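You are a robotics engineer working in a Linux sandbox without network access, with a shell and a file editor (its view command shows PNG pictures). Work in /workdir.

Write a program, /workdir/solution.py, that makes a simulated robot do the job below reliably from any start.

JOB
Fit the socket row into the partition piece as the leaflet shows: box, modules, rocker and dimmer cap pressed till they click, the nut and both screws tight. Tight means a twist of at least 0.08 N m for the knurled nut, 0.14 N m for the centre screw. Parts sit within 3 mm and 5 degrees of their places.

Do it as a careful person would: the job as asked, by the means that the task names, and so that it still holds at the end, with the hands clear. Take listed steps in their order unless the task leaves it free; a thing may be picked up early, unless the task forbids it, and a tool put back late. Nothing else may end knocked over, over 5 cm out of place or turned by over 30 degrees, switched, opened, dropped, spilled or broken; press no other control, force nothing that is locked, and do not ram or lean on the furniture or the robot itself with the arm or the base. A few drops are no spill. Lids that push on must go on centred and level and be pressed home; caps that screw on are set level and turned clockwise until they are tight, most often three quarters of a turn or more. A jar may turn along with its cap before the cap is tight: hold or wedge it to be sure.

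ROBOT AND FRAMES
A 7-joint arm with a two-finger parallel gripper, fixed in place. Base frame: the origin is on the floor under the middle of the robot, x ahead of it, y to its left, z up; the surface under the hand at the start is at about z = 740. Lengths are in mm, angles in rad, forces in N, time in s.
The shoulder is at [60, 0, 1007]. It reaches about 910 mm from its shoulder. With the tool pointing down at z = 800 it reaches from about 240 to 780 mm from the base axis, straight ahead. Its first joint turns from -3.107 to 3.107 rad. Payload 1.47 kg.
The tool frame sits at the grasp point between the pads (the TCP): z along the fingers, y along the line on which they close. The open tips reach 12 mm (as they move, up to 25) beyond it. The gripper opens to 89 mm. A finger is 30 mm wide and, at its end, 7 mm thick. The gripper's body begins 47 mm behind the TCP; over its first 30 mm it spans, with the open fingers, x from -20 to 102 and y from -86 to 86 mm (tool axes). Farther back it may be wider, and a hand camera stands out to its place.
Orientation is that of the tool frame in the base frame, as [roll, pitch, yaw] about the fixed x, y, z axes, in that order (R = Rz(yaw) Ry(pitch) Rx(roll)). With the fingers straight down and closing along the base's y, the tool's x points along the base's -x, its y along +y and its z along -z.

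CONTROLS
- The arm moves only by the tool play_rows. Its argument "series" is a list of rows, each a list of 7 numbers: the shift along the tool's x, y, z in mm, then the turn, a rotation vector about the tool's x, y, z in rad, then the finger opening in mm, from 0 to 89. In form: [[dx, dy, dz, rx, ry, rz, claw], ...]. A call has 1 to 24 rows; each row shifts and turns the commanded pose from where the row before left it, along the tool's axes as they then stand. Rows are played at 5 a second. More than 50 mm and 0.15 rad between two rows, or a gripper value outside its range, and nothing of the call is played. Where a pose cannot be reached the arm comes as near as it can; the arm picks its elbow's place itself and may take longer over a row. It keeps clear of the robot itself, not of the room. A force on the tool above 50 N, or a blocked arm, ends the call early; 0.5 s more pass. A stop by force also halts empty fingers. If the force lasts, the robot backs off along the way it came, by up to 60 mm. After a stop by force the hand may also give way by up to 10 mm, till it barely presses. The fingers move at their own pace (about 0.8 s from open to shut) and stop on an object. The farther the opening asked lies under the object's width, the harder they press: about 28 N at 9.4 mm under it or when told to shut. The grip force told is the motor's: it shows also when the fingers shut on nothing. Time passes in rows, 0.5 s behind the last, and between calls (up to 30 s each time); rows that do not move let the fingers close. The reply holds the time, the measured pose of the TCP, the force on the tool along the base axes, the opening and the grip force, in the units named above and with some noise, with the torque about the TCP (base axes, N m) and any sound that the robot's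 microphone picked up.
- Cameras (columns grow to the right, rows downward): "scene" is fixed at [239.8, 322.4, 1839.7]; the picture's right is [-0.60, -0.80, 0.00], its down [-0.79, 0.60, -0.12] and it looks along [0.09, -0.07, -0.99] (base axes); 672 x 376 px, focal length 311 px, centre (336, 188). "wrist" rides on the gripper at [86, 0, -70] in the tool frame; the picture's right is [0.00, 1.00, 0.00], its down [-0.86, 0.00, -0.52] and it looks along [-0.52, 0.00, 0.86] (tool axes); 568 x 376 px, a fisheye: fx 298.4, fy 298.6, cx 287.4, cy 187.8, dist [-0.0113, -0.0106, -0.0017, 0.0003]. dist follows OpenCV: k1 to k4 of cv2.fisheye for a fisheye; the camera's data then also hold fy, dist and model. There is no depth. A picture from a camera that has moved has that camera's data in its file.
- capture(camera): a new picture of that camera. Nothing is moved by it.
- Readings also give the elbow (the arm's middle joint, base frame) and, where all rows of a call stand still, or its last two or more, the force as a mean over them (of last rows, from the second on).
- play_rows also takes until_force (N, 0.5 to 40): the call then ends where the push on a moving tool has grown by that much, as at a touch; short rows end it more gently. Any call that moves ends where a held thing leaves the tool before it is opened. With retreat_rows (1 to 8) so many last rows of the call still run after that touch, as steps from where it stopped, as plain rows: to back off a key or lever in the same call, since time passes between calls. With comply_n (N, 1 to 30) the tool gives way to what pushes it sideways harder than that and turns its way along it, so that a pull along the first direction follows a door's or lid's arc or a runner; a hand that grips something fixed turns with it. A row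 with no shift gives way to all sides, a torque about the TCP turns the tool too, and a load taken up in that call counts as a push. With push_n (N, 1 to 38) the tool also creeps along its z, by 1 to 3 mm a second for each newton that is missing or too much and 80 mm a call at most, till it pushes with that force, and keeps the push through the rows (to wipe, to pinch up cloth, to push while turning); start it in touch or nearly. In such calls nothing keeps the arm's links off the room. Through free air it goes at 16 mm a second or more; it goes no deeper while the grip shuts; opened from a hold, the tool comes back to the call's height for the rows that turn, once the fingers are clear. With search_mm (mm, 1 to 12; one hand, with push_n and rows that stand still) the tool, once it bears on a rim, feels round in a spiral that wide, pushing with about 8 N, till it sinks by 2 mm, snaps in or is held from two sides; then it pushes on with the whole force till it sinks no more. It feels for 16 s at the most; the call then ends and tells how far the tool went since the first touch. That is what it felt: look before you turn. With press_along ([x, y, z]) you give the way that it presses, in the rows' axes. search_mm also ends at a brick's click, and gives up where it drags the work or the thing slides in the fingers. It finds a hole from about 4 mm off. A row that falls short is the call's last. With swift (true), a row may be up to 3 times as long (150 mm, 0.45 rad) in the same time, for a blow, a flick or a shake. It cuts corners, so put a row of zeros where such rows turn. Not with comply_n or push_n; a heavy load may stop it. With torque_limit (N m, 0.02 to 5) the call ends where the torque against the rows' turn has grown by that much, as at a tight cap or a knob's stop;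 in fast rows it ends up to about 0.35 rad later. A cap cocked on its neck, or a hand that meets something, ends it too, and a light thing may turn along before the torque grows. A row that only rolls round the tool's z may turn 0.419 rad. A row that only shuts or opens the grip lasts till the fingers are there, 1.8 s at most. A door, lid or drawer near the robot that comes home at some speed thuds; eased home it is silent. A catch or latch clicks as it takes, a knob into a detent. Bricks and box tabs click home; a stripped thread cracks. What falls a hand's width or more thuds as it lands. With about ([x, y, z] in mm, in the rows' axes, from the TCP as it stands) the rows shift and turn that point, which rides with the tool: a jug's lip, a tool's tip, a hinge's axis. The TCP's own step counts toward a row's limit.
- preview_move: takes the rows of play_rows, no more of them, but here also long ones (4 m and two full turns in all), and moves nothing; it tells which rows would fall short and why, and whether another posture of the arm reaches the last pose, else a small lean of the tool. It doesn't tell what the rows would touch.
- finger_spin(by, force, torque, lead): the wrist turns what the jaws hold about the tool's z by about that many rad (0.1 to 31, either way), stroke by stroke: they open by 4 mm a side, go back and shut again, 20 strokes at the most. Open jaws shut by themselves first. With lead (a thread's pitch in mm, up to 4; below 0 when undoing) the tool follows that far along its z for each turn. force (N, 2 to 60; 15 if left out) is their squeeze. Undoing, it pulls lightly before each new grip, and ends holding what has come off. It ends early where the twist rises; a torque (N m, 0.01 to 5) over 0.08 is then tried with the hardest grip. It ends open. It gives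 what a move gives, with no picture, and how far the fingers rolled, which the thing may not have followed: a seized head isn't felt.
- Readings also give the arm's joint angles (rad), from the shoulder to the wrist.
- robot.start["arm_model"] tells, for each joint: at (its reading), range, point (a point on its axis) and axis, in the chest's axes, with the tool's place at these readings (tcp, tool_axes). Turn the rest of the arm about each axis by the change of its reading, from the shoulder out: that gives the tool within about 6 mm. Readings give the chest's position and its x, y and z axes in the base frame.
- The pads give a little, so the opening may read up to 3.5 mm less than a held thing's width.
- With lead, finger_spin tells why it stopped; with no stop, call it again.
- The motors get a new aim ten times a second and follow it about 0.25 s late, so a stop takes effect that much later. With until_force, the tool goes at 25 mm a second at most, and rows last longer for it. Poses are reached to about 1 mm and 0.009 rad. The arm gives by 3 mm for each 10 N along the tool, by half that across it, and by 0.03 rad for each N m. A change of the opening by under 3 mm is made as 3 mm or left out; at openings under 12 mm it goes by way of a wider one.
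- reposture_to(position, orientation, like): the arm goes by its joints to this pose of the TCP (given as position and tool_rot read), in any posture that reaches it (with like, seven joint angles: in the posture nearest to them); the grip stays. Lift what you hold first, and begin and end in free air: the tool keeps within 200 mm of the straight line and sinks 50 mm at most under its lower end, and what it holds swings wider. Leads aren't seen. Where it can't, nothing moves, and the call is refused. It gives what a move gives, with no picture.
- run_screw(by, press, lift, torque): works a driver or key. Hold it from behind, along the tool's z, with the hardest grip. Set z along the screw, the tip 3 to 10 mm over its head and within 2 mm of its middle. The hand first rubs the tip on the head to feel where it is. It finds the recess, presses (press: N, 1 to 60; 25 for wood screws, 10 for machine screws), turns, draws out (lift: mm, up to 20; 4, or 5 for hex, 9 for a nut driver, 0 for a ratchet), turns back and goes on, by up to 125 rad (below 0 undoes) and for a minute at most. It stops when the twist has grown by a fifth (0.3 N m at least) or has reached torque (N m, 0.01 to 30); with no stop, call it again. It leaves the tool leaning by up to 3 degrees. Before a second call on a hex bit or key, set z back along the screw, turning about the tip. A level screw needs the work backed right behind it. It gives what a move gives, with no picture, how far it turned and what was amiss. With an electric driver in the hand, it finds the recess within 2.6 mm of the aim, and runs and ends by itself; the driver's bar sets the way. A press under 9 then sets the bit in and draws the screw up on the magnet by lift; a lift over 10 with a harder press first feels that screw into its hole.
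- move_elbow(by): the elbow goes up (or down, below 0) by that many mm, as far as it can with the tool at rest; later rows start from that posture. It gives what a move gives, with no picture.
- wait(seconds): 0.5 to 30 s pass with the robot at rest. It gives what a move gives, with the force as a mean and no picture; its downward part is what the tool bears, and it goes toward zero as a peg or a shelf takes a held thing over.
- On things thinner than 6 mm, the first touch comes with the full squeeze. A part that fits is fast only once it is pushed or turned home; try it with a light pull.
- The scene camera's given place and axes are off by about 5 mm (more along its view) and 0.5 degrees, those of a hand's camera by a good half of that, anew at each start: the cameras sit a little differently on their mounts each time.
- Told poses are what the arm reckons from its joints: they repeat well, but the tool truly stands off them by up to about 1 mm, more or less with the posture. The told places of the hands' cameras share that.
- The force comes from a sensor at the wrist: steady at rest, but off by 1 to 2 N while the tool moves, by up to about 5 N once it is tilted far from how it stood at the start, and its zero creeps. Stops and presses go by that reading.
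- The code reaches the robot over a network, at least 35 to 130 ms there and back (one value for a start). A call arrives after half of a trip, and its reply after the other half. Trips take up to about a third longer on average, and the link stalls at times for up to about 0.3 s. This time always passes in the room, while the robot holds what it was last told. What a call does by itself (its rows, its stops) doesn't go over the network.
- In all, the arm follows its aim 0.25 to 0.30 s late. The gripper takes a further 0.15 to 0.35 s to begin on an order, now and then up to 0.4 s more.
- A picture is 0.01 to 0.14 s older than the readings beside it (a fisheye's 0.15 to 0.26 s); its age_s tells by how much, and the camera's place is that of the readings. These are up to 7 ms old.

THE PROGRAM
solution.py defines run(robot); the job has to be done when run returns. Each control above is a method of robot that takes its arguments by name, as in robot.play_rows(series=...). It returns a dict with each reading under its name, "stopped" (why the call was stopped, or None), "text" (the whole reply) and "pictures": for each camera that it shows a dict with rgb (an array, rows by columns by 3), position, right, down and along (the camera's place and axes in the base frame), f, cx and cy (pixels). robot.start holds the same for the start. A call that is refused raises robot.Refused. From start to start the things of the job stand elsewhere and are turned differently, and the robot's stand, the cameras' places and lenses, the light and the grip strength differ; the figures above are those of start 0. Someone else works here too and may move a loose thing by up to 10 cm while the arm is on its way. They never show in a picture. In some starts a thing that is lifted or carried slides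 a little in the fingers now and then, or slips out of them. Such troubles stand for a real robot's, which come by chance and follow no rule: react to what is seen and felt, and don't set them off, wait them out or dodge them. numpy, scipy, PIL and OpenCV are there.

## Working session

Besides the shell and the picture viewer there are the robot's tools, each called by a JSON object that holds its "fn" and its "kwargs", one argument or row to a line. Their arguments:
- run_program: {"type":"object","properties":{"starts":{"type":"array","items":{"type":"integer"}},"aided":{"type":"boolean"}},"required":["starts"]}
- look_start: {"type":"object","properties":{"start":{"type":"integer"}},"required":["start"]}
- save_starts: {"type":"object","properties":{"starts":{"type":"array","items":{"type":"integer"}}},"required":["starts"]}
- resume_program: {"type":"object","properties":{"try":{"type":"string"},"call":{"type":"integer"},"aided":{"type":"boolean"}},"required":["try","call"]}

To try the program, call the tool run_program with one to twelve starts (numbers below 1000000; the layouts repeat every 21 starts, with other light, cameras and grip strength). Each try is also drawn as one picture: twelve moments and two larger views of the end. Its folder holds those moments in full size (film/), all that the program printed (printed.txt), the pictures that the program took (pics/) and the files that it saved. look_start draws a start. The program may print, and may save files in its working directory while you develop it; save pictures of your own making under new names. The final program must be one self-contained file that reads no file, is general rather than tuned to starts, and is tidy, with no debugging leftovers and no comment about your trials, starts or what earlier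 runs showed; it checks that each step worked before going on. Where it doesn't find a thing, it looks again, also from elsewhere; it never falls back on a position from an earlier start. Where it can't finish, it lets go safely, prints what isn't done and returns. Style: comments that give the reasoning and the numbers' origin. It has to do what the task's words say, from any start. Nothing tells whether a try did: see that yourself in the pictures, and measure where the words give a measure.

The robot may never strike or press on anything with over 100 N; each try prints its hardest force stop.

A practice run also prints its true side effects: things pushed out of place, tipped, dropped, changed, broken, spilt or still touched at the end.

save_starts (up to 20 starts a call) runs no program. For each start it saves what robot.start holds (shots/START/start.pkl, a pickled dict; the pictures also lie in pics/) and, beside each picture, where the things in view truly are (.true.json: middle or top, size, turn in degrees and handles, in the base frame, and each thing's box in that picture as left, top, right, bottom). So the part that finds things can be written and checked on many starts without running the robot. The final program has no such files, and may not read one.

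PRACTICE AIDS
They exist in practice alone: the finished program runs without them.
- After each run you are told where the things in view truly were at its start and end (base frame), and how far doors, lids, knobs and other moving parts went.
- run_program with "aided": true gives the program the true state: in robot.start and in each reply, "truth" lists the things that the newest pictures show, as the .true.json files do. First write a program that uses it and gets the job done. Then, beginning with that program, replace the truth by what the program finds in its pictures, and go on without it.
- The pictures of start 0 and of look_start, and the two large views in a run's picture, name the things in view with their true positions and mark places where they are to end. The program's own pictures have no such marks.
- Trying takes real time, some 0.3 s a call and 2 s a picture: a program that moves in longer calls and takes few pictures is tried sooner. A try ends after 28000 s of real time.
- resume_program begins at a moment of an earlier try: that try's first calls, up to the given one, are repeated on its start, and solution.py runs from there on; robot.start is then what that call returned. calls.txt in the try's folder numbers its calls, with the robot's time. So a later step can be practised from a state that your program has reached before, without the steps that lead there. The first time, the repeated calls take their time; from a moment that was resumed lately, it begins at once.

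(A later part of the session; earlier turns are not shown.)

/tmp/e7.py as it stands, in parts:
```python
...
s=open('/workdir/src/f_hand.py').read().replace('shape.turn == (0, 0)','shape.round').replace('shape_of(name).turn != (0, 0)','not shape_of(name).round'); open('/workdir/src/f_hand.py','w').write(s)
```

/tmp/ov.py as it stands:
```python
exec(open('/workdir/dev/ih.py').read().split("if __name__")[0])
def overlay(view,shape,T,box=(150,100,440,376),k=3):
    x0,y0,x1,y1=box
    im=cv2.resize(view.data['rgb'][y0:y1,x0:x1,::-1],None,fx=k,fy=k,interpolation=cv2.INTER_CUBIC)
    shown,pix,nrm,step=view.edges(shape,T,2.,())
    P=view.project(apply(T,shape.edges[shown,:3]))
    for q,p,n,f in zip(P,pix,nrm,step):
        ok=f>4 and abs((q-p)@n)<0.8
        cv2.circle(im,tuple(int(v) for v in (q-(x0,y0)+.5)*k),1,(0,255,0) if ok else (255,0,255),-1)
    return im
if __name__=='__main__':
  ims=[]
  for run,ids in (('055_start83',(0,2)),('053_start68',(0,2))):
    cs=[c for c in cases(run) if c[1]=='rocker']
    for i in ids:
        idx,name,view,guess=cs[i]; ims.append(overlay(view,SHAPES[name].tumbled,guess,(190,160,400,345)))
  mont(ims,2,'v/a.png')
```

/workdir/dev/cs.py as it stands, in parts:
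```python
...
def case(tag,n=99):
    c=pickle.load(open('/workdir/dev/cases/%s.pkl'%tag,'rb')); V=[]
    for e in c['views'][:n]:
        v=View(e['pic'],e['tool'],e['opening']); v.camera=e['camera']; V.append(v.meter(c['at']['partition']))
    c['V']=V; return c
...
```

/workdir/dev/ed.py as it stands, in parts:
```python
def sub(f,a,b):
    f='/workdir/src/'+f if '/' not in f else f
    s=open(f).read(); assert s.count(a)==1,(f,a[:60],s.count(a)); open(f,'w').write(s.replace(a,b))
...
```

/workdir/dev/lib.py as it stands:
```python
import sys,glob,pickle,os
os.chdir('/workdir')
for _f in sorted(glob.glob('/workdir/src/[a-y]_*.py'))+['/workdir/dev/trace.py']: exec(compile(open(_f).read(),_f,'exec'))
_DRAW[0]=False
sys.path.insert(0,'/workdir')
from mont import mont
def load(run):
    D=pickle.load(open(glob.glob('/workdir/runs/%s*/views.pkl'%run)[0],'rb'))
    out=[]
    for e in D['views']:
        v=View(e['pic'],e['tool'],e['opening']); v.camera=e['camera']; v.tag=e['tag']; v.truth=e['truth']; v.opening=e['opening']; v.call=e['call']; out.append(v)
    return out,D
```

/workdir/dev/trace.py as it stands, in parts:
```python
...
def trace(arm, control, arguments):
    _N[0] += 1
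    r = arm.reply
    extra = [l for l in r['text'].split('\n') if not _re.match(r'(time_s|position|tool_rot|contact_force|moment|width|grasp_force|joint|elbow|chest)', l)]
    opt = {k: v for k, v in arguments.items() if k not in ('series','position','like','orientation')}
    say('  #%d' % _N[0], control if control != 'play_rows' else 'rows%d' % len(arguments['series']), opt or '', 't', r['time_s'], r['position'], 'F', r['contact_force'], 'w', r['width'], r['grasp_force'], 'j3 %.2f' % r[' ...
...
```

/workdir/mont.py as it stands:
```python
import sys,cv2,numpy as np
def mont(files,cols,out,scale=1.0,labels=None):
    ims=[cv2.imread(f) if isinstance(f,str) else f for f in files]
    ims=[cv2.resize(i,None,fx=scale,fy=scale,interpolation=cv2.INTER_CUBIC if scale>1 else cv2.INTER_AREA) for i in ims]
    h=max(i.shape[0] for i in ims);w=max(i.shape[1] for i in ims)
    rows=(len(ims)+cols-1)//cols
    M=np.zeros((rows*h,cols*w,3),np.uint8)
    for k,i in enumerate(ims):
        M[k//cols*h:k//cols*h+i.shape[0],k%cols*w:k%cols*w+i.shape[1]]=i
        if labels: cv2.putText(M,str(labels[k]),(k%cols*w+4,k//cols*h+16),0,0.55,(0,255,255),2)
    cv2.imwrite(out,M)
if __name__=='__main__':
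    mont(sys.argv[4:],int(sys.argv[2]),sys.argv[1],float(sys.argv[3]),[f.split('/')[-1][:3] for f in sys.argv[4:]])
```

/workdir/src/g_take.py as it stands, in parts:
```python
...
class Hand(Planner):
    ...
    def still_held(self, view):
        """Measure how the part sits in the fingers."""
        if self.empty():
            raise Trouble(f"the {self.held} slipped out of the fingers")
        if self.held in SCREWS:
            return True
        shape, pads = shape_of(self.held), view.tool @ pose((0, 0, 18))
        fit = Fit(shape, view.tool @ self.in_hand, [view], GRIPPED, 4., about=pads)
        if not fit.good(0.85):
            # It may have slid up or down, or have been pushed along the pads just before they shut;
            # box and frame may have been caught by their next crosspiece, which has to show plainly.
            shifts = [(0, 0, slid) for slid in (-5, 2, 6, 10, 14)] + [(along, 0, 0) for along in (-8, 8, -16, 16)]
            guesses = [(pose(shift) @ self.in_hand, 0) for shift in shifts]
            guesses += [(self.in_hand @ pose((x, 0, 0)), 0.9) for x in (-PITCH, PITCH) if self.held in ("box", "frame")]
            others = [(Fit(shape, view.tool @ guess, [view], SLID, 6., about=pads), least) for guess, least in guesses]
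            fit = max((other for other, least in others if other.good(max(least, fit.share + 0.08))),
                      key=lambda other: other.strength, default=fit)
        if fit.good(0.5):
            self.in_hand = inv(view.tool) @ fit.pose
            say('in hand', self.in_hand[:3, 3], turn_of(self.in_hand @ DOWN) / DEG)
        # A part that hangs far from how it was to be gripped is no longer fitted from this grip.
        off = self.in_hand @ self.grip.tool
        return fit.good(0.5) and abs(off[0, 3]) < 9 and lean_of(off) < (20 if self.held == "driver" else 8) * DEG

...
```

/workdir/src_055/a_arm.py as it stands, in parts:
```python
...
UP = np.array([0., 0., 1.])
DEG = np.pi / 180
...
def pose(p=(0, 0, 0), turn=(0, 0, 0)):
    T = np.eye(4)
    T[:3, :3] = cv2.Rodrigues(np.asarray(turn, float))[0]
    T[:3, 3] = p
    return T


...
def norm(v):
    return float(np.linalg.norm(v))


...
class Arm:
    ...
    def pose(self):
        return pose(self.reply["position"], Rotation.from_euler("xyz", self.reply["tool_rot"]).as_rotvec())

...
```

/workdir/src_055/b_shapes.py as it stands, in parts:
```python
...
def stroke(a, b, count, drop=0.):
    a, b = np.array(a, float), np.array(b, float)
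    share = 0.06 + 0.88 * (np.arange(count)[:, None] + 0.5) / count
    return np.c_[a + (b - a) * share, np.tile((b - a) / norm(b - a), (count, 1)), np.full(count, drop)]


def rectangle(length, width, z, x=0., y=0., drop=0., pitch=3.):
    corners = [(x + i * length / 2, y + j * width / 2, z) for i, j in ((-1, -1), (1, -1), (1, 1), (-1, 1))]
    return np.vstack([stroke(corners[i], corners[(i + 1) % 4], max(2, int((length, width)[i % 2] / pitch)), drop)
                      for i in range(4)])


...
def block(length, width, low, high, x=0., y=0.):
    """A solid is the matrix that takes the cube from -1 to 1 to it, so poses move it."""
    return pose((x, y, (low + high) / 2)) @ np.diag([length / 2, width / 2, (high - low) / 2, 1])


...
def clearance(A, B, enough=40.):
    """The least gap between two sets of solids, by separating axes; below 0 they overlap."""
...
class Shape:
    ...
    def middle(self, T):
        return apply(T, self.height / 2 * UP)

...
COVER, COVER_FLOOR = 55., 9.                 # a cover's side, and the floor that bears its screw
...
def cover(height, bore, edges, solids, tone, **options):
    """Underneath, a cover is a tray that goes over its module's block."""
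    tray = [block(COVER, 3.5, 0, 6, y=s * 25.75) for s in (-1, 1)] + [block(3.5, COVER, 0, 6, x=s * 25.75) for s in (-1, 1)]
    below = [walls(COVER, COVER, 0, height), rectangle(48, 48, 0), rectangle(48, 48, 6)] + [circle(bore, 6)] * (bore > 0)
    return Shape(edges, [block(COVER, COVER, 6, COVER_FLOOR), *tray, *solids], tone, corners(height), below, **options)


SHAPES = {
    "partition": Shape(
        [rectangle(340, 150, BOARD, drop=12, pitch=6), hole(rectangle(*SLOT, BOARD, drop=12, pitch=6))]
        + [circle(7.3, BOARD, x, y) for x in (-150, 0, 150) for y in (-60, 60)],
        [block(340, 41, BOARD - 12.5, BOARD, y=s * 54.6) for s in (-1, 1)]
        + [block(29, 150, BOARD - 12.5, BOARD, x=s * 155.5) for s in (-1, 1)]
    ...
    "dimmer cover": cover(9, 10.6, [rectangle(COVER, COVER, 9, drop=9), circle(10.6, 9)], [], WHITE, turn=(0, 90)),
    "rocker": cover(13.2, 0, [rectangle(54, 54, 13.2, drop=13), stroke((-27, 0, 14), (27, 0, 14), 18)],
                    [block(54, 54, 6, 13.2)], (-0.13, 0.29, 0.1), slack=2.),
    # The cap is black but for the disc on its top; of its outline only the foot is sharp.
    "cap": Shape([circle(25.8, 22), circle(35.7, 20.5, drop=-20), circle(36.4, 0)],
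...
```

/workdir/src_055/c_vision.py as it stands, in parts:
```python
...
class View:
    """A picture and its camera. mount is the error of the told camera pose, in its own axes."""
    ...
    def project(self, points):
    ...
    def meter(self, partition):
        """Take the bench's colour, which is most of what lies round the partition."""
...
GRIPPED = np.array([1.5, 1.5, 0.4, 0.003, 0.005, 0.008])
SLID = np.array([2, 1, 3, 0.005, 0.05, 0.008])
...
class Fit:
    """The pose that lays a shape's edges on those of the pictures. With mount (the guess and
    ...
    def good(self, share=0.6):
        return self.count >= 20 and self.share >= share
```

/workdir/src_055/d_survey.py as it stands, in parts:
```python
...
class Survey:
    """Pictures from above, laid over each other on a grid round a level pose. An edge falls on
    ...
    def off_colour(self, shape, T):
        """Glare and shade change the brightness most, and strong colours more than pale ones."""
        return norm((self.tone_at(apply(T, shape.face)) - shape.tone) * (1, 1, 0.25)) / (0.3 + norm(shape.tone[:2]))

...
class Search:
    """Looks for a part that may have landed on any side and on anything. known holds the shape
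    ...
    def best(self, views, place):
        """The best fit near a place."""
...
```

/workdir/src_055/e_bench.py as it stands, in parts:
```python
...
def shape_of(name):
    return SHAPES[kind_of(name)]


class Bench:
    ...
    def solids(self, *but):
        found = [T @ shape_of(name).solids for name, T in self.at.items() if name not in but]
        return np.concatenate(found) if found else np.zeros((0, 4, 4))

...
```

View /workdir/v/a.png

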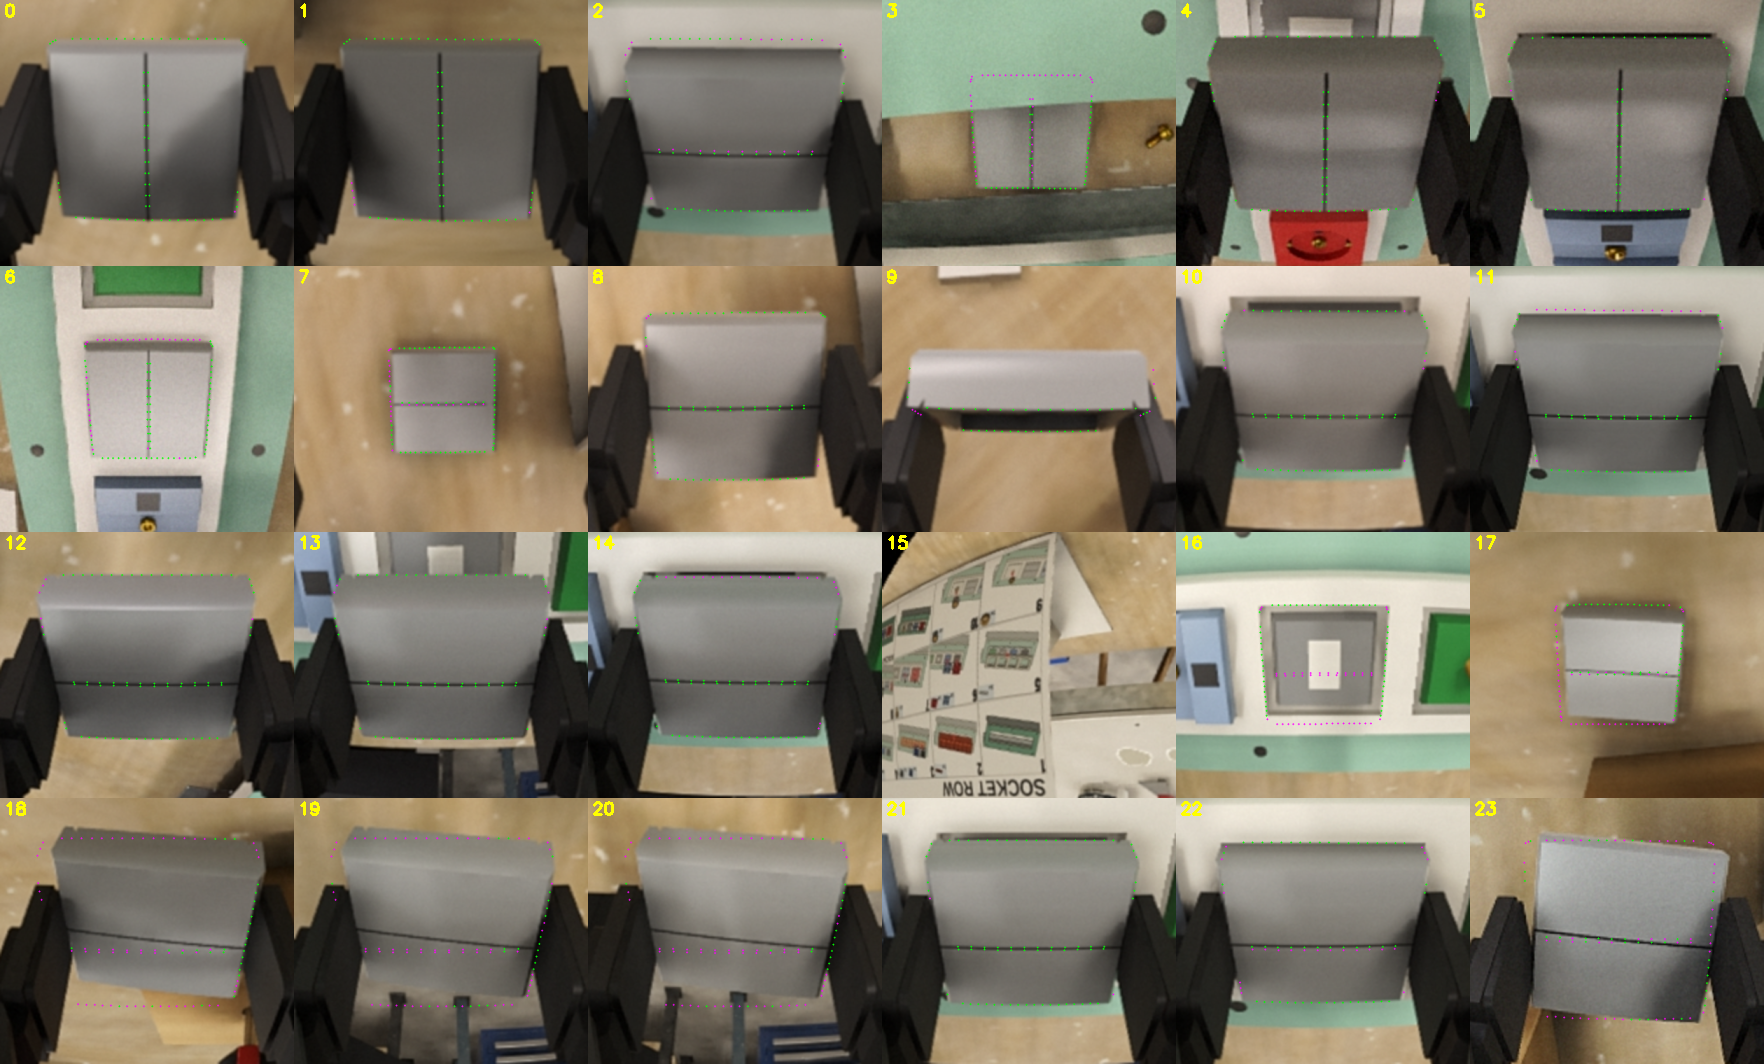

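```bash
cd /workdir && cat > /tmp/e1.py <<'EOF'
import sys; sys.path.insert(0,'/workdir/dev')
from ed import *
sub('b_shapes.py','''    "rocker": cover(13.2, 0, [rectangle(54, 54, 13.2, drop=13), stroke((-27, 0, 14), (27, 0, 14), 18)],
                    [block(54, 54, 6, 13.2)], (-0.13, 0.29, 0.1), slack=2.),
''','''    # The rocker's top is rounded and has a dark line along its middle.
    "rocker": cover(
        13.2, 0, [rectangle(54, 54, 13.2, drop=-13), rectangle(COVER, COVER, 0)]
        + [stroke((-26, y, 14), (26, y, 14), 12) for y in (-0.55, 0.55)],
        [block(54, 54, 6, 13.2)], (-0.13, 0.29, 0.1), slack=1.2),
''')
sub('g_take.py','''        shape, pads = shape_of(self.held), view.tool @ pose((0, 0, 18))
        fit = Fit(shape, view.tool @ self.in_hand, [view], GRIPPED, 4., about=pads)
''','''        shape, pads, solids = shape_of(self.held), view.tool @ pose((0, 0, 18)), self.solids()
        fit = Fit(shape, view.tool @ self.in_hand, [view], GRIPPED, 4., solids, about=pads)
''')
sub('g_take.py','''            others = [(Fit(shape, view.tool @ guess, [view], SLID, 6., about=pads), least) for guess, least in guesses]
            fit = max((other for other, least in others if other.good(max(least, fit.share + 0.08))),
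                      key=lambda other: other.strength, default=fit)
''','''            others = [(Fit(shape, view.tool @ guess, [view], SLID, 6., solids, about=pads), least) for guess, least in guesses]
            # What lies behind the part has edges too, so another pose has to be clearly better.
            fit = max((other for other, least in others if other.good(least) and other.strength > fit.strength + 0.1),
                      key=lambda other: other.strength, default=fit)
''')
EOF
python3 /tmp/e1.py; head -40 dev/cs.py; ls dev/cases | grep -i rock; head -30 dev/q2.py; cat dev/q2.sh
```

```text
from lib import *
def case(tag,n=99):
    c=pickle.load(open('/workdir/dev/cases/%s.pkl'%tag,'rb')); V=[]
    for e in c['views'][:n]:
        v=View(e['pic'],e['tool'],e['opening']); v.camera=e['camera']; V.append(v.meter(c['at']['partition']))
    c['V']=V; return c
if __name__=='__main__':
    ims=[];lab=[]
    for a in sys.argv[1:]:
        c=case(a); V=c['V']; t=c['truth']; p=np.array(t['centre'])
        vs=sorted([i for i in range(len(V)) if V[i].sees(p[None])[0]],key=lambda i:norm(V[i].eye-p))[:3]
        print(a,c['name'],len(V),t['centre'],t['tilt'],vs)
        for i in vs:
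            u=V[i].project(p); h=int(max(25,min(150,SHAPES[c['name']].length*0.85))*298/norm(V[i].eye-p))
            ims.append(cv2.resize(cv2.getRectSubPix(V[i].data['rgb'][...,::-1].copy(),(2*h,2*h),tuple(u)),(200,200),interpolation=cv2.INTER_CUBIC)); lab.append('%s v%d'%(a[-5:],i))
    mont(ims,6,'v/a.png',1.0,lab)
# tumbled finder on the drop sets
from lib import *
import time
def middle(sh): return np.array([0,0,sh.height/2+(2.5 if sh.length>280 and sh.height>40 else 0)])
only=os.environ.get('ONLY'); fresh=os.environ.get('FRESH')
END={('046_start46',6):((586,487,747),180),('046_start46',7):((582,300,847),None),('046_start46',8):((552,286,855),None),('047_start44',2):((612,16,747),180),('047_start42',5):((618,364,751),180),('047_start48',3):((633,26,744),0),('047_start48',4):((407,-187,750),90),('046_start52',8):((627,-51,754),None)}
SKIP={('047_start44',5),('046_start46',9),('046_start51',9),('046_start51',10),('046_start52',9),('047_start48',0)}
_tm=Survey.tumbled_matches
for run in sys.argv[1:]:
    V,D=load(run); L=pickle.load(open(glob.glob('runs/%s*/drops.pkl'%run)[0],'rb')); fixed={}
    cache='/workdir/dev/fixed_%s.pkl'%run
    old=pickle.load(open(cache,'rb')) if os.path.exists(cache) else {}
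    for k,e in enumerate(L):
        name=e['name']
        if name in SCREWS: continue
        at=dict(e['at']); at.update(fixed); at.pop(name,None)
        if only and str(k) not in only.split(','):
            if name in old: fixed[name]=old[name]
            continue
        views=[V[i].meter(at['partition']) for i in e['views']]
        t=time.time(); frame=flat(*e['was'][:2,3],e['level'],yaw_of(at['partition']))
        S=Survey(views,frame,(240,240),float(np.clip(SHAPES[name].length/20,1.5,3.5))); solids=np.concatenate([P@shape_of(n).solids for n,P in at.items()])
        fx=np.concatenate([P@shape_of(n).solids for n,P in at.items() if n in e['fitted'] or n=='partition'])
        S.cover(at['leaflet']@SHAPES['leaflet'].solids,[(shape_of(n),P) for n,P in at.items()])
        gf='/workdir/dev/cache/g_%s_%d.pkl'%(run,k)
        if fresh or not os.path.exists(gf): pickle.dump(_tm(S,SHAPES[name].tumbled),open(gf,'wb'))
        G=pickle.load(open(gf,'rb')); S.tumbled_matches=lambda sh:G
        T=S.find_tumbled(name,solids,fx); sh=SHAPES[name]; tr=e['truth']; fits=S.debug
        if (run,k) in END: tr=dict(centre=END[run,k][0],tilt=END[run,k][1])
        if (run,k) in SKIP: tr=None
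cd /workdir/dev; mkdir -p cache; export OMP_NUM_THREADS=1 OPENBLAS_NUM_THREADS=1; (timeout 570 python3 q2.py 046_start46 047_start44 047_start42 045_start43 045_start45 045_start50 045_start44 > o1.txt 2>&1 &  timeout 570 python3 q2.py 046_start51 046_start52 047_start48 045_start48 045_start53 > o2.txt 2>&1; wait); cat o1.txt o2.txt
```

```bash
cd /workdir && sed -n '1869,2830p' runs/055_start83/trace.txt | grep -a -v -E "^  #|^   fit|^led" | cut -c1-150 | head -80; sed -n '1869,1915p' runs/055_start83/trace.txt | cut -c1-170
```

```text
landed 1.9621911661272406 [37.14  0.97 71.87]
in hand [-6.03  0.03 35.11] [  -3.75    0.55 -179.53]
seated off rocker [ 0.63 -0.18  1.9 ]
touched 6.885346361902862
rocker off its place [-2.59 -1.   -0.07] [0.05 0.2  0.02] 0.7222222222222222
TROUBLE the rocker does not click
== saved trouble1100 at call 1100
grip rocker heading -90.00000000000001 lean 0.16844295052853633 opening 65.0 tool [ 0.   -0.   29.27] 55.0 True cost 12.0
   squared 0.48743134214576206 0.3512003171358281
close [ 500.9 -155.   826.9] merit 0.16 share 0.97 [ 498.75 -155.15  823.11] tilt 7
close [ 456.9  -152.86  827.8 ] merit 0.20 share 0.97 [ 498.57 -155.02  825.59] tilt 4
close [459.25 -62.32 846.1 ] merit -0.02 share 0.69 [462.94 -71.42 851.45] tilt 93
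close [454.94  -9.86 827.8 ] merit -0.08 share 0.53 [502.62 -50.83 855.6 ] tilt 69
close [ 501.31 -153.56  826.9 ] merit 0.15 share 0.90 [ 499.44 -154.23  826.68] tilt 9
close [402.48 367.97 856.1 ] merit 0.11 share 0.60 [356.33 415.12 773.89] tilt 71
close [ 284.88 -199.32  775.16] merit 0.03 share 0.54 [ 280.79 -121.23  761.63] tilt 115
close [378.48 393.45 785.16] merit 0.26 share 0.75 [376.18 438.74 775.72] tilt 68
grip rocker heading 90.0 lean 34.746667228447194 opening 71.0 tool [-0.   -5.84 26.  ] 55.0 False cost 24.307188424927197
close [485.61 421.63 787.8 ] merit 0.18 share 0.64 [489.07 448.48 780.57] tilt 99
close [ 501.31 -153.56  826.9 ] merit 0.17 share 0.89 [ 499.73 -153.75  828.74] tilt 11
close [402.48 367.97 856.1 ] merit 0.17 share 0.67 [366.25 411.97 775.13] tilt 117
close [ 282.66 -205.92  775.16] merit 0.02 share 0.47 [ 280.25 -117.94  763.95] tilt 112
close [ 287.12 -172.77  785.16] merit 0.15 share 0.55 [ 281.26 -118.1   764.56] tilt 115
grip rocker heading 90.0 lean 31.051071884891385 opening 71.0 tool [-0.   -4.79 15.57] 55.0 False cost 28.9275803586977
close [301.99 328.02 805.75] merit 0.00 share 0.63 [338.58 325.06 774.13] tilt 93
close [376.92 417.23 815.75] merit 0.12 share 0.71 [367.82 439.88 776.96] tilt 90
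close [490.3  422.37 787.8 ] merit -0.04 share 0.55 [494.03 428.75 776.23] tilt 78
close [ 501.3  -155.76  826.9 ] merit 0.15 share 0.94 [ 498.58 -155.08  822.37] tilt 5
close [383.11 386.94 846.98] merit 0.23 share 0.74 [372.13 436.88 774.68] tilt 73
close [ 287.1  -186.13  785.16] merit 0.07 share 0.52 [ 280.93 -114.81  763.78] tilt 114
close [364.34 313.01 846.1 ] merit 0.07 share 0.73 [377.27 321.71 775.59] tilt 90
grip rocker heading -90.00000000000001 lean 36.372786059972746 opening 71.0 tool [ 0.    5.95 26.14] 55.0 False cost 24.460130098230564
close [472.84 421.8  787.8 ] merit 0.24 share 0.68 [484.51 448.26 778.54] tilt 98
grip rocker heading 180.0 lean 27.596041722403776 opening 71.0 tool [ 4.79 -0.   15.57] 55.0 False cost 28.838997215261656
close [380.14 442.12 787.8 ] merit 0.26 share 0.72 [375.72 450.63 776.94] tilt 104
close [487.91 422.14 787.8 ] merit 0.03 share 0.57 [489.04 471.95 779.4 ] tilt 124
grip rocker heading -90.00000000000001 lean 29.286903044558773 opening 71.0 tool [-0.   -6.27  6.6 ] 55.0 False cost 33.9323348597296
close [ 501.31 -153.56  826.9 ] merit 0.15 share 0.96 [ 498.57 -155.15  821.74] tilt 5
close [385.31 386.94 846.98] merit 0.22 share 0.73 [362.49 436.78 773.22] tilt 72
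close [ 282.66 -205.92  775.16] merit 0.08 share 0.51 [ 280.6  -144.99  763.81] tilt 114
close [ 287.12 -172.77  785.16] merit 0.12 share 0.54 [ 281.22 -115.53  764.19] tilt 115
grip rocker heading 180.0 lean 25.137041793241696 opening 71.0 tool [10.39 -0.   25.76] 55.0 False cost 24.67192609969708
close [469.79 421.72 787.8 ] merit 0.06 share 0.59 [483.16 474.75 776.28] tilt 121
close [ 501.3  -155.76  826.9 ] merit 0.16 share 0.97 [ 498.6  -155.1   822.23] tilt 4
close [402.48 367.97 856.1 ] merit 0.14 share 0.62 [370.13 412.96 770.37] tilt 119
close [ 282.66 -205.92  775.16] merit -0.01 share 0.40 [ 274.51 -193.63  774.85] tilt 101
close [ 287.12 -172.77  785.16] merit 0.17 share 0.56 [ 281.74 -118.26  765.39] tilt 115
grip rocker heading 89.99999999999999 lean 25.104796085718295 opening 71.0 tool [0.   6.27 6.6 ] 55.0 False cost 33.83227834361555
close [ 455.87 -173.06  836.1 ] merit 0.17 share 0.95 [ 498.47 -155.78  824.6 ] tilt 4
close [456.   -93.86 836.1 ] merit 0.15 share 0.89 [ 498.17 -156.44  825.57] tilt 4
close [456.12 -23.81 827.8 ] merit 0.08 share 0.75 [460.52 -26.68 849.9 ] tilt 97
close [ 455.93 -138.21  837.8 ] merit 0.15 share 0.97 [ 499.09 -155.64  822.47] tilt 2
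close [ 501.31 -153.56  826.9 ] merit 0.18 share 0.98 [ 498.88 -154.96  821.79] tilt 3
close [379.37 384.88 825.75] merit 0.31 share 0.72 [369.49 433.56 771.95] tilt 114
close [ 284.88 -199.32  775.16] merit 0.03 share 0.44 [ 280.79 -125.95  764.94] tilt 113
close [492.54  33.46 836.1 ] merit -0.06 share 0.63 [532.94   5.84 845.92] tilt 85
grip rocker heading -90.00000000000001 lean 34.57615908837362 opening 71.0 tool [ 0.    4.79 15.57] 55.0 False cost 29.02758623175044
close [ 501.31 -153.56  826.9 ] merit 0.16 share 0.95 [ 498.53 -155.06  822.54] tilt 5
close [402.48 367.97 856.1 ] merit 0.15 share 0.62 [355.51 413.54 769.91] tilt 123
close [ 282.66 -205.92  775.16] merit 0.01 share 0.43 [ 275.34 -188.75  773.23] tilt 99
close [ 291.51 -174.98  795.16] merit 0.07 share 0.52 [ 280.01 -158.35  761.65] tilt 115
grip rocker heading 90.0 lean 4.764544382208269 opening 71.0 tool [-0.    0.   29.27] 55.0 True cost 12.0
   squared 0.6995391886582555 0.5298646583264321
landed 1.9621911661272406 [37.14  0.97 71.87]
  #1082 rows1  t 1697.7 [496.4, -154.6, 847.0] F [-0.6, -0.9, -0.1] w 55.2 27.6 j3 -0.08 
  #1083 capture 148 rocker
   fit 331 ['rocker'] [ 496.29 -147.24  812.14] [-0.36 -0.03 89.78] share 0.94 n 62 str 0.58
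in hand [-6.03  0.03 35.11] [  -3.75    0.55 -179.53]
seated off rocker [ 0.63 -0.18  1.9 ]
  #1084 rows3  t 1699.1 [497.4, -155.0, 846.8] F [-0.8, -0.1, 7.5] w 55.2 27.6 j3 -0.08 
  #1085 rows3  t 1700.3 [497.7, -154.6, 845.9] F [-2.9, 0.6, 15.2] w 55.2 27.5 j3 -0.08 
  #1086 rows3  t 1701.6 [497.8, -154.7, 845.8] F [-5.4, 1.9, 23.9] w 55.2 27.4 j3 -0.08 
  #1087 rows3  t 1702.9 [497.7, -154.8, 845.4] F [-6.9, 1.3, 30.3] w 55.2 27.7 j3 -0.08 
  #1088 rows3  t 1704.1 [497.5, -155.1, 842.6] F [-5.6, 1.3, 33.5] w 54.9 28.6 j3 -0.08 
  #1089 rows3  t 1705.3 [497.5, -155.0, 837.9] F [-3.0, 0.4, 31.6] w 54.9 28.1 j3 -0.08 
  #1090 rows3  t 1706.6 [497.5, -154.9, 837.7] F [-6.8, 2.6, 42.5] w 54.9 27.5 j3 -0.08 
  #1091 rows2  t 1707.6 [497.5, -154.9, 837.6] F [-6.5, 3.8, 45.9] w 54.9 27.6 j3 -0.08 
  #1092 rows10  t 1710.3 [497.5, -155.1, 838.0] F [-1.9, 0.0, 6.5] w 54.9 28.2 j3 -0.08 
  #1093 rows3  t 1712.3 [497.5, -155.1, 838.1] F [-0.4, -0.6, 0.2] w 64.1 0.1 j3 -0.08 
  #1094 rows4  t 1713.8 [494.7, -146.3, 872.2] F [-0.4, -0.3, -0.5] w 64.1 0.0 j3 -0.08 
  #1095 rows3  t 1715.8 [494.9, -146.8, 872.4] F [-0.2, -0.1, -0.5] w 0.0 20.5 j3 -0.08 
  #1096 rows17 {'until_force': 5} t 1719.0 [495.8, -147.1, 854.8] F [-0.3, -0.5, 0.4] w 0.0 20.4 j3 -0.08 stopped in row 13: FORCE
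touched 6.885346361902862
  #1097 rows3  t 1720.2 [494.8, -146.6, 944.2] F [0.0, -0.3, -0.3] w 0.0 20.4 j3 -0.09 
  #1098 rows3  t 1722.5 [495.2, -146.6, 944.5] F [-0.2, -0.2, -0.2] w 88.8 0.1 j3 -0.09 
  #1099 rows1  t 1723.3 [495.2, -146.6, 944.5] F [-0.4, -0.5, -0.2] w 88.8 0.0 j3 -0.09 
  #1100 capture 149 None
   fit 332 ['rocker'] [ 496.65 -149.64  810.17] [-0.09  0.16 89.86] share 0.72 n 90 str 0.55
rocker off its place [-2.59 -1.   -0.07] [0.05 0.2  0.02] 0.7222222222222222
TROUBLE the rocker does not click
== saved trouble1100 at call 1100
  #1101 rows1  t 1724.4 [495.2, -146.6, 944.5] F [-0.3, -0.6, -0.3] w 88.8 0.1 j3 -0.09 
grip rocker heading -90.00000000000001 lean 0.16844295052853633 opening 65.0 tool [ 0.   -0.   29.27] 55.0 True cost 12.0
  #1102 rows3  t 1727.2 [495.2, -146.6, 944.5] F [-0.4, -0.2, -0.2] w 88.8 0.1 j3 -0.09 
  #1103 reposture_to  t 1729.8 [496.0, -150.1, 929.6] F [-0.4, -0.2, -0.2] w 88.8 0.1 j3 -0.09 
  #1104 rows1  t 1730.7 [496.1, -150.0, 929.8] F [-0.3, 0.0, 0.1] w 88.8 0.2 j3 -0.09 
  #1105 capture 150 None
   fit 333 ['rocker'] [ 494.51 -146.39  810.55] [-0.08  0.17 90.22] share 0.73 n 90 str 0.49
   squared 0.48743134214576206 0.3512003171358281
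  #1106 rows3  t 1732.7 [496.1, -150.0, 929.7] F [-0.2, -0.3, 0.0] w 64.7 0.1 j3 -0.09 
  #1107 rows1  t 1733.6 [495.0, -146.2, 915.4] F [-0.4, -0.3, 0.1] w 64.7 0.1 j3 -0.09 
  #1108 rows13 {'until_force': 6} t 1737.3 [495.3, -146.1, 848.7] F [0.0, 0.3, 0.7] w 64.7 0.0 j3 -0.09 stopped in row 13: FORCE
  #1109 rows3  t 1738.6 [493.6, -146.2, 880.3] F [-0.4, 0.1, -0.3] w 64.7 0.0 j3 -0.09 
  #1110 rows2  t 1740.4 [496.8, -149.3, 928.3] F [-0.7, 0.1, 0.2] w 64.7 0.1 j3 -0.10 
  #1111 rows3  t 1743.0 [495.8, -149.5, 929.6] F [-0.5, -0.2, -0.1] w 88.8 0.1 j3 -0.10 
  #1112 reposture_to  t 1744.6 [426.9, -75.7, 974.5] F [0.8, -0.3, -0.4] w 88.8 0.1 j3 0.01 
  #1113 rows1  t 1745.4 [427.4, -75.9, 974.7] F [0.5, 0.0, -0.2] w 88.8 0.0 j3 0.01 
  #1114 capture 151 None
  #1115 reposture_to  t 1746.8 [391.8, -195.6, 966.8] F [0.6, 0.6, -0.3] w 88.8 0.0 j3 -0.01 
  #1116 rows1  t 1747.6 [391.9, -196.7, 966.8] F [0.7, 0.4, -0.2] w 88.8 0.1 j3 -0.01 
```

```bash
cd /workdir && cat > dev/cl.py <<'EOF'
# replay close looks of a run:  cl.py run state name [indices]
exec(open('/workdir/dev/lib.py').read())
import re
def closes(run):
    L=open(glob.glob('/workdir/runs/%s*/trace.txt'%run)[0],errors='ignore').read().split('\n'); last=None
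    for l in L:
        m=re.match(r'  #\d+ capture (\d+)',l)
        if m: last=int(m.group(1))
        m=re.match(r'close \[(.*?)\] (.*)',l)
        if m: yield last,np.array(m.group(1).split(),float),m.group(2)
if __name__=='__main__':
    run,tag,name=sys.argv[1:4]; V,_=load(run)
    d=pickle.load(open(glob.glob('/workdir/runs/%s*/state_%s.pkl'%(run,tag))[0],'rb'))[0]
    at={n:T for n,T in d['at'].items() if n!=name}; shape=SHAPES[name]
    fixed=np.concatenate([T@shape_of(n).solids for n,T in at.items() if n in d['fitted'] or n=='partition'])
    search=Search(shape,d['level'],[(shape_of(n),T) for n,T in at.items()],fixed)
    for k,(last,mid,old) in enumerate(closes(run)):
        if len(sys.argv)>4 and str(k) not in sys.argv[4].split(','): continue
        views=[v.meter(at['partition']) for v in V[last-2:last+1]]
        fit=search.best(views,pose(mid-shape.height/2*UP))
        own=fit.pose@shape.solids
        print(k,mid,'OLD',old,'\n     NEW merit %.2f share %.2f str %.2f n %d/%d'%(fit.merit,fit.share,fit.strength,fit.count,shape.tumbled.samples),shape.middle(fit.pose),'tilt %.0f'%(np.arccos(fit.pose[2,2])/DEG),'floats %.1f sunk %.1f'%(clearance(own,search.solids),-clearance(own,search.fixed)),'col %.2f'%Survey(views,fit.pose,(9,9)).off_colour(shape.tumbled,fit.pose),flush=True)
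EOF
export OMP_NUM_THREADS=1; timeout 500 python3 dev/cl.py 055_start83 trouble1100 rocker 0,1,4,7,8 > /tmp/o1 & timeout 500 python3 dev/cl.py 055_start83 trouble1100 rocker 12,17,20,21,38 > /tmp/o2; wait; cat /tmp/o1 /tmp/o2
```

```text
(no output)
```

```bash
cd /workdir && grep -a -n "^close" runs/055_start83/trace.txt | head -3; head -c 600 dev/cl.py; python3 dev/cl.py 055_start83 trouble1100 rocker 0; echo rc $?
```

```text
152:close [504.16 -25.56 751.3 ] merit 0.45 share 0.99 [504.3  -26.29 751.98] tilt 1
186:close [504.96 -29.07 751.3 ] merit 0.46 share 0.99 [504.52 -29.99 751.93] tilt 0
220:close [504.87 -47.86 751.3 ] merit 0.44 share 0.99 [504.78 -48.45 751.54] tilt 1
# replay close looks of a run:  cl.py run state name [indices]
exec(open('/workdir/dev/lib.py').read())
import re
def closes(run):
    L=open(glob.glob('/workdir/runs/%s*/trace.txt'%run)[0],errors='ignore').read().split('\n'); last=None
    for l in L:
        m=re.match(r'  #\d+ capture (\d+)',l)
        if m: last=int(m.group(1))
        m=re.match(r'close \[(.*?)\] (.*)',l)
        if m: yield last,np.array(m.group(1).split(),float),m.group(2)
if __name__=='__main__':
    run,tag,name=sys.argv[1:4]; V,_=load(run)
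    d=pickle.load(open(glob.glob('/workdir/runs/%s*/state_%s.pkl'%(run,tag))[00 [504.16 -25.56 751.3 ] OLD merit 0.45 share 0.99 [504.3  -26.29 751.98] tilt 1 
     NEW merit -0.03 share 0.58 str 0.26 n 259/384 [457.93 -62.35 849.18] tilt 62 floats -1.0 sunk 1.0 col 0.32
rc 0
```

```bash
cd /workdir && python3 - <<'EOF'
s=open('dev/cl.py').read()
s=s.replace("V,_=load(run)","D=pickle.load(open(glob.glob('/workdir/runs/%s*/views.pkl'%run)[0],'rb'))['views']")
s=s.replace("views=[v.meter(at['partition']) for v in V[last-2:last+1]]","views=[mk(e).meter(at['partition']) for e in D[last-2:last+1]]")
s=s.replace("def closes","def mk(e):\n    v=View(e['pic'],e['tool'],e['opening']); v.camera=e['camera']; return v\ndef closes")
open('dev/cl.py','w').write(s)
EOF
grep -a "^close" runs/055_start83/trace.txt | cat -n | awk '{print $1-1,$0}' | grep -E "merit 0.[23]|share 0.9" | cut -c1-120 | head -30; export OMP_NUM_THREADS=1; timeout 500 python3 dev/cl.py 055_start83 trouble1100 rocker 3,4,7,10,11 > /tmp/o1 2>&1 & timeout 500 python3 dev/cl.py 055_start83 trouble1100 rocker 20,23,24,27,41 > /tmp/o2 2>&1; wait; cat /tmp/o1 /tmp/o2
```

```text
0      1	close [504.16 -25.56 751.3 ] merit 0.45 share 0.99 [504.3  -26.29 751.98] tilt 1
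1      2	close [504.96 -29.07 751.3 ] merit 0.46 share 0.99 [504.52 -29.99 751.93] tilt 0
2      3	close [504.87 -47.86 751.3 ] merit 0.44 share 0.99 [504.78 -48.45 751.54] tilt 1
3      4	close [468.06 139.14 756.9 ] merit 0.33 share 1.00 [466.03 138.24 745.01] tilt 4
7      8	close [ 500.9 -155.   826.9] merit 0.16 share 0.97 [ 498.75 -155.15  823.11] tilt 7
8      9	close [ 456.9  -152.86  827.8 ] merit 0.20 share 0.97 [ 498.57 -155.02  825.59] tilt 4
11     12	close [ 501.31 -153.56  826.9 ] merit 0.15 share 0.90 [ 499.44 -154.23  826.68] tilt 9
14     15	close [378.48 393.45 785.16] merit 0.26 share 0.75 [376.18 438.74 775.72] tilt 68
23     24	close [ 501.3  -155.76  826.9 ] merit 0.15 share 0.94 [ 498.58 -155.08  822.37] tilt 5
24     25	close [383.11 386.94 846.98] merit 0.23 share 0.74 [372.13 436.88 774.68] tilt 73
27     28	close [472.84 421.8  787.8 ] merit 0.24 share 0.68 [484.51 448.26 778.54] tilt 98
28     29	close [380.14 442.12 787.8 ] merit 0.26 share 0.72 [375.72 450.63 776.94] tilt 104
30     31	close [ 501.31 -153.56  826.9 ] merit 0.15 share 0.96 [ 498.57 -155.15  821.74] tilt 5
31     32	close [385.31 386.94 846.98] merit 0.22 share 0.73 [362.49 436.78 773.22] tilt 72
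35     36	close [ 501.3  -155.76  826.9 ] merit 0.16 share 0.97 [ 498.6  -155.1   822.23] tilt 4
39     40	close [ 455.87 -173.06  836.1 ] merit 0.17 share 0.95 [ 498.47 -155.78  824.6 ] tilt 4
42     43	close [ 455.93 -138.21  837.8 ] merit 0.15 share 0.97 [ 499.09 -155.64  822.47] tilt 2
43     44	close [ 501.31 -153.56  826.9 ] merit 0.18 share 0.98 [ 498.88 -154.96  821.79] tilt 3
44     45	close [379.37 384.88 825.75] merit 0.31 share 0.72 [369.49 433.56 771.95] tilt 114
47     48	close [ 501.31 -153.56  826.9 ] merit 0.16 share 0.95 [ 498.53 -155.06  822.54] tilt 5
3 [468.06 139.14 756.9 ] OLD merit 0.33 share 1.00 [466.03 138.24 745.01] tilt 4 
     NEW merit 0.22 share 0.78 str 0.53 n 400/384 [466.34 138.46 746.06] tilt 1 floats 34.0 sunk -40.0 col 0.02
4 [456.7  -78.44 836.1 ] OLD merit 0.02 share 0.60 [456.22 -18.04 844.11] tilt 91 
     NEW merit -0.05 share 0.54 str 0.15 n 415/384 [ 464.05 -123.46  853.25] tilt 89 floats -1.0 sunk 1.0 col 0.06
7 [ 500.9 -155.   826.9] OLD merit 0.16 share 0.97 [ 498.75 -155.15  823.11] tilt 7 
     NEW merit 0.13 share 0.84 str 0.40 n 339/384 [ 498.53 -155.33  822.67] tilt 0 floats -0.2 sunk 0.2 col 0.02
10 [454.94  -9.86 827.8 ] OLD merit -0.08 share 0.53 [502.62 -50.83 855.6 ] tilt 69 
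     NEW merit -0.01 share 0.58 str 0.20 n 638/384 [462.41 -29.44 850.96] tilt 101 floats -0.1 sunk 0.1 col 0.08
11 [ 501.31 -153.56  826.9 ] OLD merit 0.15 share 0.90 [ 499.44 -154.23  826.68] tilt 9 
     NEW merit 0.16 share 0.96 str 0.50 n 272/384 [ 498.87 -154.96  821.93] tilt 3 floats -1.7 sunk 1.7 col 0.01
20 [301.99 328.02 805.75] OLD merit 0.00 share 0.63 [338.58 325.06 774.13] tilt 93 
     NEW merit 0.00 share 0.66 str 0.30 n 751/384 [353.14 387.31 769.86] tilt 90 floats 23.3 sunk -40.0 col 0.51
23 [ 501.3  -155.76  826.9 ] OLD merit 0.15 share 0.94 [ 498.58 -155.08  822.37] tilt 5 
     NEW merit 0.15 share 0.95 str 0.47 n 279/384 [ 498.7  -155.48  822.12] tilt 3 floats -1.7 sunk 1.7 col 0.02
24 [383.11 386.94 846.98] OLD merit 0.23 share 0.74 [372.13 436.88 774.68] tilt 73 
     NEW merit 0.17 share 0.56 str 0.38 n 747/384 [365.58 403.43 775.65] tilt 98 floats 37.7 sunk -40.0 col 0.03
27 [472.84 421.8  787.8 ] OLD merit 0.24 share 0.68 [484.51 448.26 778.54] tilt 98 
     NEW merit 0.07 share 0.60 str 0.41 n 410/384 [479.77 462.97 769.87] tilt 65 floats 40.0 sunk -40.0 col 0.40
41 [456.12 -23.81 827.8 ] OLD merit 0.08 share 0.75 [460.52 -26.68 849.9 ] tilt 97 
     NEW merit 0.02 share 0.68 str 0.31 n 601/384 [461.73 -66.34 859.81] tilt 97 floats 3.7 sunk -3.7 col 0.08
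```

```bash
cd /workdir && cat > /tmp/cs.py <<'EOF'
import re,glob,numpy as np
rows=[]
for f in sorted(glob.glob('runs/04[89]*/trace.txt')+glob.glob('runs/05*/trace.txt')):
    L=open(f,errors='ignore').read().split('\n'); pend=[]
    for i,l in enumerate(L):
        m=re.match(r'close \[(.*?)\] merit (\S+) share (\S+) \[(.*?)\] tilt (\d+)',l)
        if m: pend.append((float(m.group(2)),float(m.group(3)),np.array(m.group(4).split(),float),int(m.group(5))))
        m=re.match(r'  #\d+ capture \d+ (?!None)(.*)',l)
        if m and pend:
            ff=re.match(r"   fit \d+ \[.*?\] \[(.*?)\].*share (\S+)",L[i+1])
            if ff:
                p=np.array(ff.group(1).split(),float)
                for me,sh,q,t in pend: rows.append((f[5:16],m.group(1),me,sh,np.linalg.norm((p-q)[:2]),t,q))
            pend=[]
T=[r for r in rows if r[4]<45]; F=[r for r in rows if r[4]>=45]
print('TRUE'); 
for r in sorted(T,key=lambda r:r[2])[:45]: print(r[0],r[1],r[2],r[3],'%.0f'%r[4],r[5])
print(len(T),'FALSE',len(F))
for r in sorted(F,key=lambda r:-r[2])[:30]: print(r[0],r[1],r[2],r[3],'%.0f'%r[4],r[5],r[6])
EOF
python3 /tmp/cs.py
```

```text
TRUE
055_start83 rocker 0.15 0.9 1 9
055_start83 rocker 0.15 0.94 1 5
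055_start83 rocker 0.15 0.96 1 5
055_start83 rocker 0.15 0.89 2 4
055_start83 rocker 0.15 0.97 1 2
055_start83 rocker 0.16 0.97 0 7
055_start83 rocker 0.16 0.97 0 4
055_start83 rocker 0.16 0.95 1 5
055_start83 rocker 0.17 0.89 1 11
055_start83 rocker 0.17 0.95 1 4
055_start83 rocker 0.18 0.98 0 3
055_start83 rocker 0.2 0.97 1 4
055_start88 dimmer module 0.2 0.96 1 3
055_start88 dimmer module 0.2 0.94 1 2
053_start71 rocker 0.28 0.95 1 5
055_start79 rocker 0.29 0.93 1 5
053_start71 rocker 0.3 0.97 1 5
053_start74 rocker 0.31 0.93 1 2
055_start79 rocker 0.31 0.92 2 4
055_start90 rocker 0.32 0.97 2 4
053_start69 rocker 0.33 0.94 2 2
055_start83 rocker 0.33 1.0 4 4
053_start74 rocker 0.34 0.96 1 4
049_start61 power module 0.35 0.9 17 58
049_start61 power module 0.37 0.83 2 161
049_start61 switch module 0.37 0.97 34 1
053_start68 rocker 0.38 0.96 1 2
053_start74 rocker 0.38 0.86 3 10
055_start89 cap 0.41 0.92 10 86
053_start71 rocker 0.42 0.86 6 90
055_start83 cap 0.44 0.99 1 1
055_start83 cap 0.45 0.99 22 1
055_start83 cap 0.46 0.99 18 0
049_start56 dimmer cover 0.47 0.93 1 1
055_start89 cap 0.47 0.98 2 179
055_start85 data cover 0.48 0.97 1 3
053_start78 dimmer cover 0.49 0.95 3 2
049_start54 nut 0.5 0.99 1 176
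049_start55 frame 0.51 0.89 1 0
049_start56 frame 0.51 0.9 1 0
049_start56 frame 0.51 0.9 0 1
053_start71 rocker 0.53 0.99 2 179
055_start88 cap 0.53 0.99 1 0
055_start82 box 0.54 0.99 3 0
049_start65 nut 0.55 0.99 1 179
52 FALSE 70
049_start61 power module 0.44 0.97 73 1 [584.26  44.32 770.4 ]
049_start56 driver 0.35 0.84 205 2 [710.55 -77.52 753.36]
049_start56 driver 0.32 0.86 114 89 [634.01  67.03 759.06]
055_start83 rocker 0.31 0.72 603 114 [369.49 433.56 771.95]
049_start56 driver 0.3 0.84 115 91 [675.91  10.7  761.92]
055_start83 rocker 0.26 0.75 606 68 [376.18 438.74 775.72]
055_start83 rocker 0.26 0.72 618 104 [375.72 450.63 776.94]
055_start83 rocker 0.24 0.68 603 98 [484.51 448.26 778.54]
055_start83 rocker 0.23 0.74 605 73 [372.13 436.88 774.68]
055_start83 rocker 0.22 0.73 607 72 [362.49 436.78 773.22]
055_start83 rocker 0.18 0.64 603 99 [489.07 448.48 780.57]
055_start83 rocker 0.17 0.67 582 117 [366.25 411.97 775.13]
055_start83 rocker 0.17 0.56 220 115 [ 281.74 -118.26  765.39]
053_start74 rocker 0.16 0.57 511 66 [289.41 162.03 773.64]
055_start83 rocker 0.15 0.55 221 115 [ 281.26 -118.1   764.56]
055_start83 rocker 0.15 0.62 586 123 [355.51 413.54 769.91]
055_start83 rocker 0.14 0.62 582 119 [370.13 412.96 770.37]
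055_start83 rocker 0.12 0.71 609 90 [367.82 439.88 776.96]
055_start83 rocker 0.12 0.54 221 115 [ 281.22 -115.53  764.19]
049_start56 driver 0.11 0.56 174 161 [667.16  17.55 855.41]
049_start61 power module 0.11 0.47 123 77 [301.66 232.45 773.9 ]
055_start83 rocker 0.11 0.6 588 71 [356.33 415.12 773.89]
053_start69 rocker 0.1 0.77 189 57 [306.77  33.12 794.88]
055_start90 rocker 0.1 0.85 201 56 [288.72  88.41 768.48]
053_start74 rocker 0.09 0.63 438 98 [648.4  438.3  775.67]
055_start83 rocker 0.08 0.51 219 114 [ 280.6  -144.99  763.81]
055_start83 rocker 0.08 0.75 134 97 [460.52 -26.68 849.9 ]
055_start83 rocker 0.07 0.52 222 114 [ 280.93 -114.81  763.78]
055_start83 rocker 0.07 0.73 492 90 [377.27 321.71 775.59]
055_start83 rocker 0.07 0.52 219 115 [ 280.01 -158.35  761.65]
```

```bash
cd /workdir && cat > /tmp/c3.py <<'EOF'
import sys; sys.argv=['x']
exec(open('/workdir/dev/cl.py').read().split("\nif __name__")[0])
exec(open('/tmp/ov.py').read().split("\n",1)[1].split("\nif __name__")[0])
ims=[]
for run,tag,ks in (('055_start83','trouble1100',(3,)),('053_start71','the_socket_cover',None),('055_start79','the_socket_cover',None)):
    name='rocker'
    D=pickle.load(open(glob.glob('/workdir/runs/%s*/views.pkl'%run)[0],'rb'))['views']
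    d=pickle.load(open(glob.glob('/workdir/runs/%s*/state_tightening_the_screws.pkl'%run)[0],'rb'))[0]
    at={n:T for n,T in d['at'].items() if n!=name}; shape=SHAPES[name]
    fixed=np.concatenate([T@shape_of(n).solids for n,T in at.items() if n in d['fitted'] or n=='partition'])
    search=Search(shape,d['level'],[(shape_of(n),T) for n,T in at.items()],fixed)
    for k,(last,mid,old) in enumerate(closes(run)):
        if (ks and k not in ks) or float(old.split()[1])<0.2: continue
        views=[mk(e).meter(at['partition']) for e in D[last-2:last+1]]
        fit=search.best(views,pose(mid-shape.height/2*UP))
        print(run,k,mid,'OLD',old,'\n     NEW merit %.2f share %.2f str %.2f n %d/%d'%(fit.merit,fit.share,fit.strength,fit.count,shape.tumbled.samples),shape.middle(fit.pose),'tilt %.0f'%(np.arccos(fit.pose[2,2])/DEG),flush=True)
        for v in views:
            u,w=v.project(shape.middle(fit.pose)).astype(int); u=np.clip(u,60,500); w=np.clip(w,60,310)
            ims.append(overlay(v,shape.tumbled,fit.pose,(u-60,w-60,u+60,w+60),2))
    del D
mont(ims,6,'v/a.png')
EOF
timeout 560 python3 /tmp/c3.py
```

```text
055_start83 3 [468.06 139.14 756.9 ] OLD merit 0.33 share 1.00 [466.03 138.24 745.01] tilt 4 
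     NEW merit 0.22 share 0.78 str 0.53 n 400/384 [466.34 138.46 746.06] tilt 1
053_start71 0 [  46.04 -495.85  758.4 ] OLD merit 0.56 share 0.99 [  46.62 -496.29  758.49] tilt 0 
     NEW merit 0.29 share 0.75 str 0.55 n 641/384 [  62.52 -472.46  775.07] tilt 90
053_start71 1 [ 779.9  -283.44  756.  ] OLD merit 0.28 share 0.95 [ 780.06 -284.08  744.42] tilt 5 
     NEW merit 0.17 share 0.88 str 0.53 n 400/384 [ 780.3  -284.3   744.33] tilt 4
053_start71 2 [ 755.46 -302.6   766.9 ] OLD merit 0.30 share 0.97 [ 780.17 -284.13  743.55] tilt 5 
     NEW merit 0.17 share 0.65 str 0.44 n 434/384 [ 779.42 -284.83  756.34] tilt 23
053_start71 5 [ 139.71 -424.72  746.  ] OLD merit 0.53 share 0.99 [ 140.66 -426.22  747.25] tilt 179 
     NEW merit 0.41 share 0.87 str 0.62 n 812/384 [ 140.65 -426.16  746.88] tilt 179
053_start71 6 [473.4  -73.92 776.9 ] OLD merit 0.42 share 0.86 [472.04 -72.46 766.35] tilt 90 
     NEW merit 0.30 share 0.88 str 0.60 n 520/384 [472.14 -72.37 765.68] tilt 90
055_start79 0 [ 360.17 -289.91  756.5 ] OLD merit 0.31 share 0.92 [ 359.43 -290.44  746.  ] tilt 4 
     NEW merit 0.21 share 0.80 str 0.53 n 363/384 [ 359.28 -290.63  746.52] tilt 2
055_start79 2 [ 359.84 -322.92  767.4 ] OLD merit 0.29 share 0.93 [ 359.28 -290.32  744.72] tilt 5 
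     NEW merit 0.19 share 0.90 str 0.54 n 303/384 [ 359.5 -290.6  746.2] tilt 3
```

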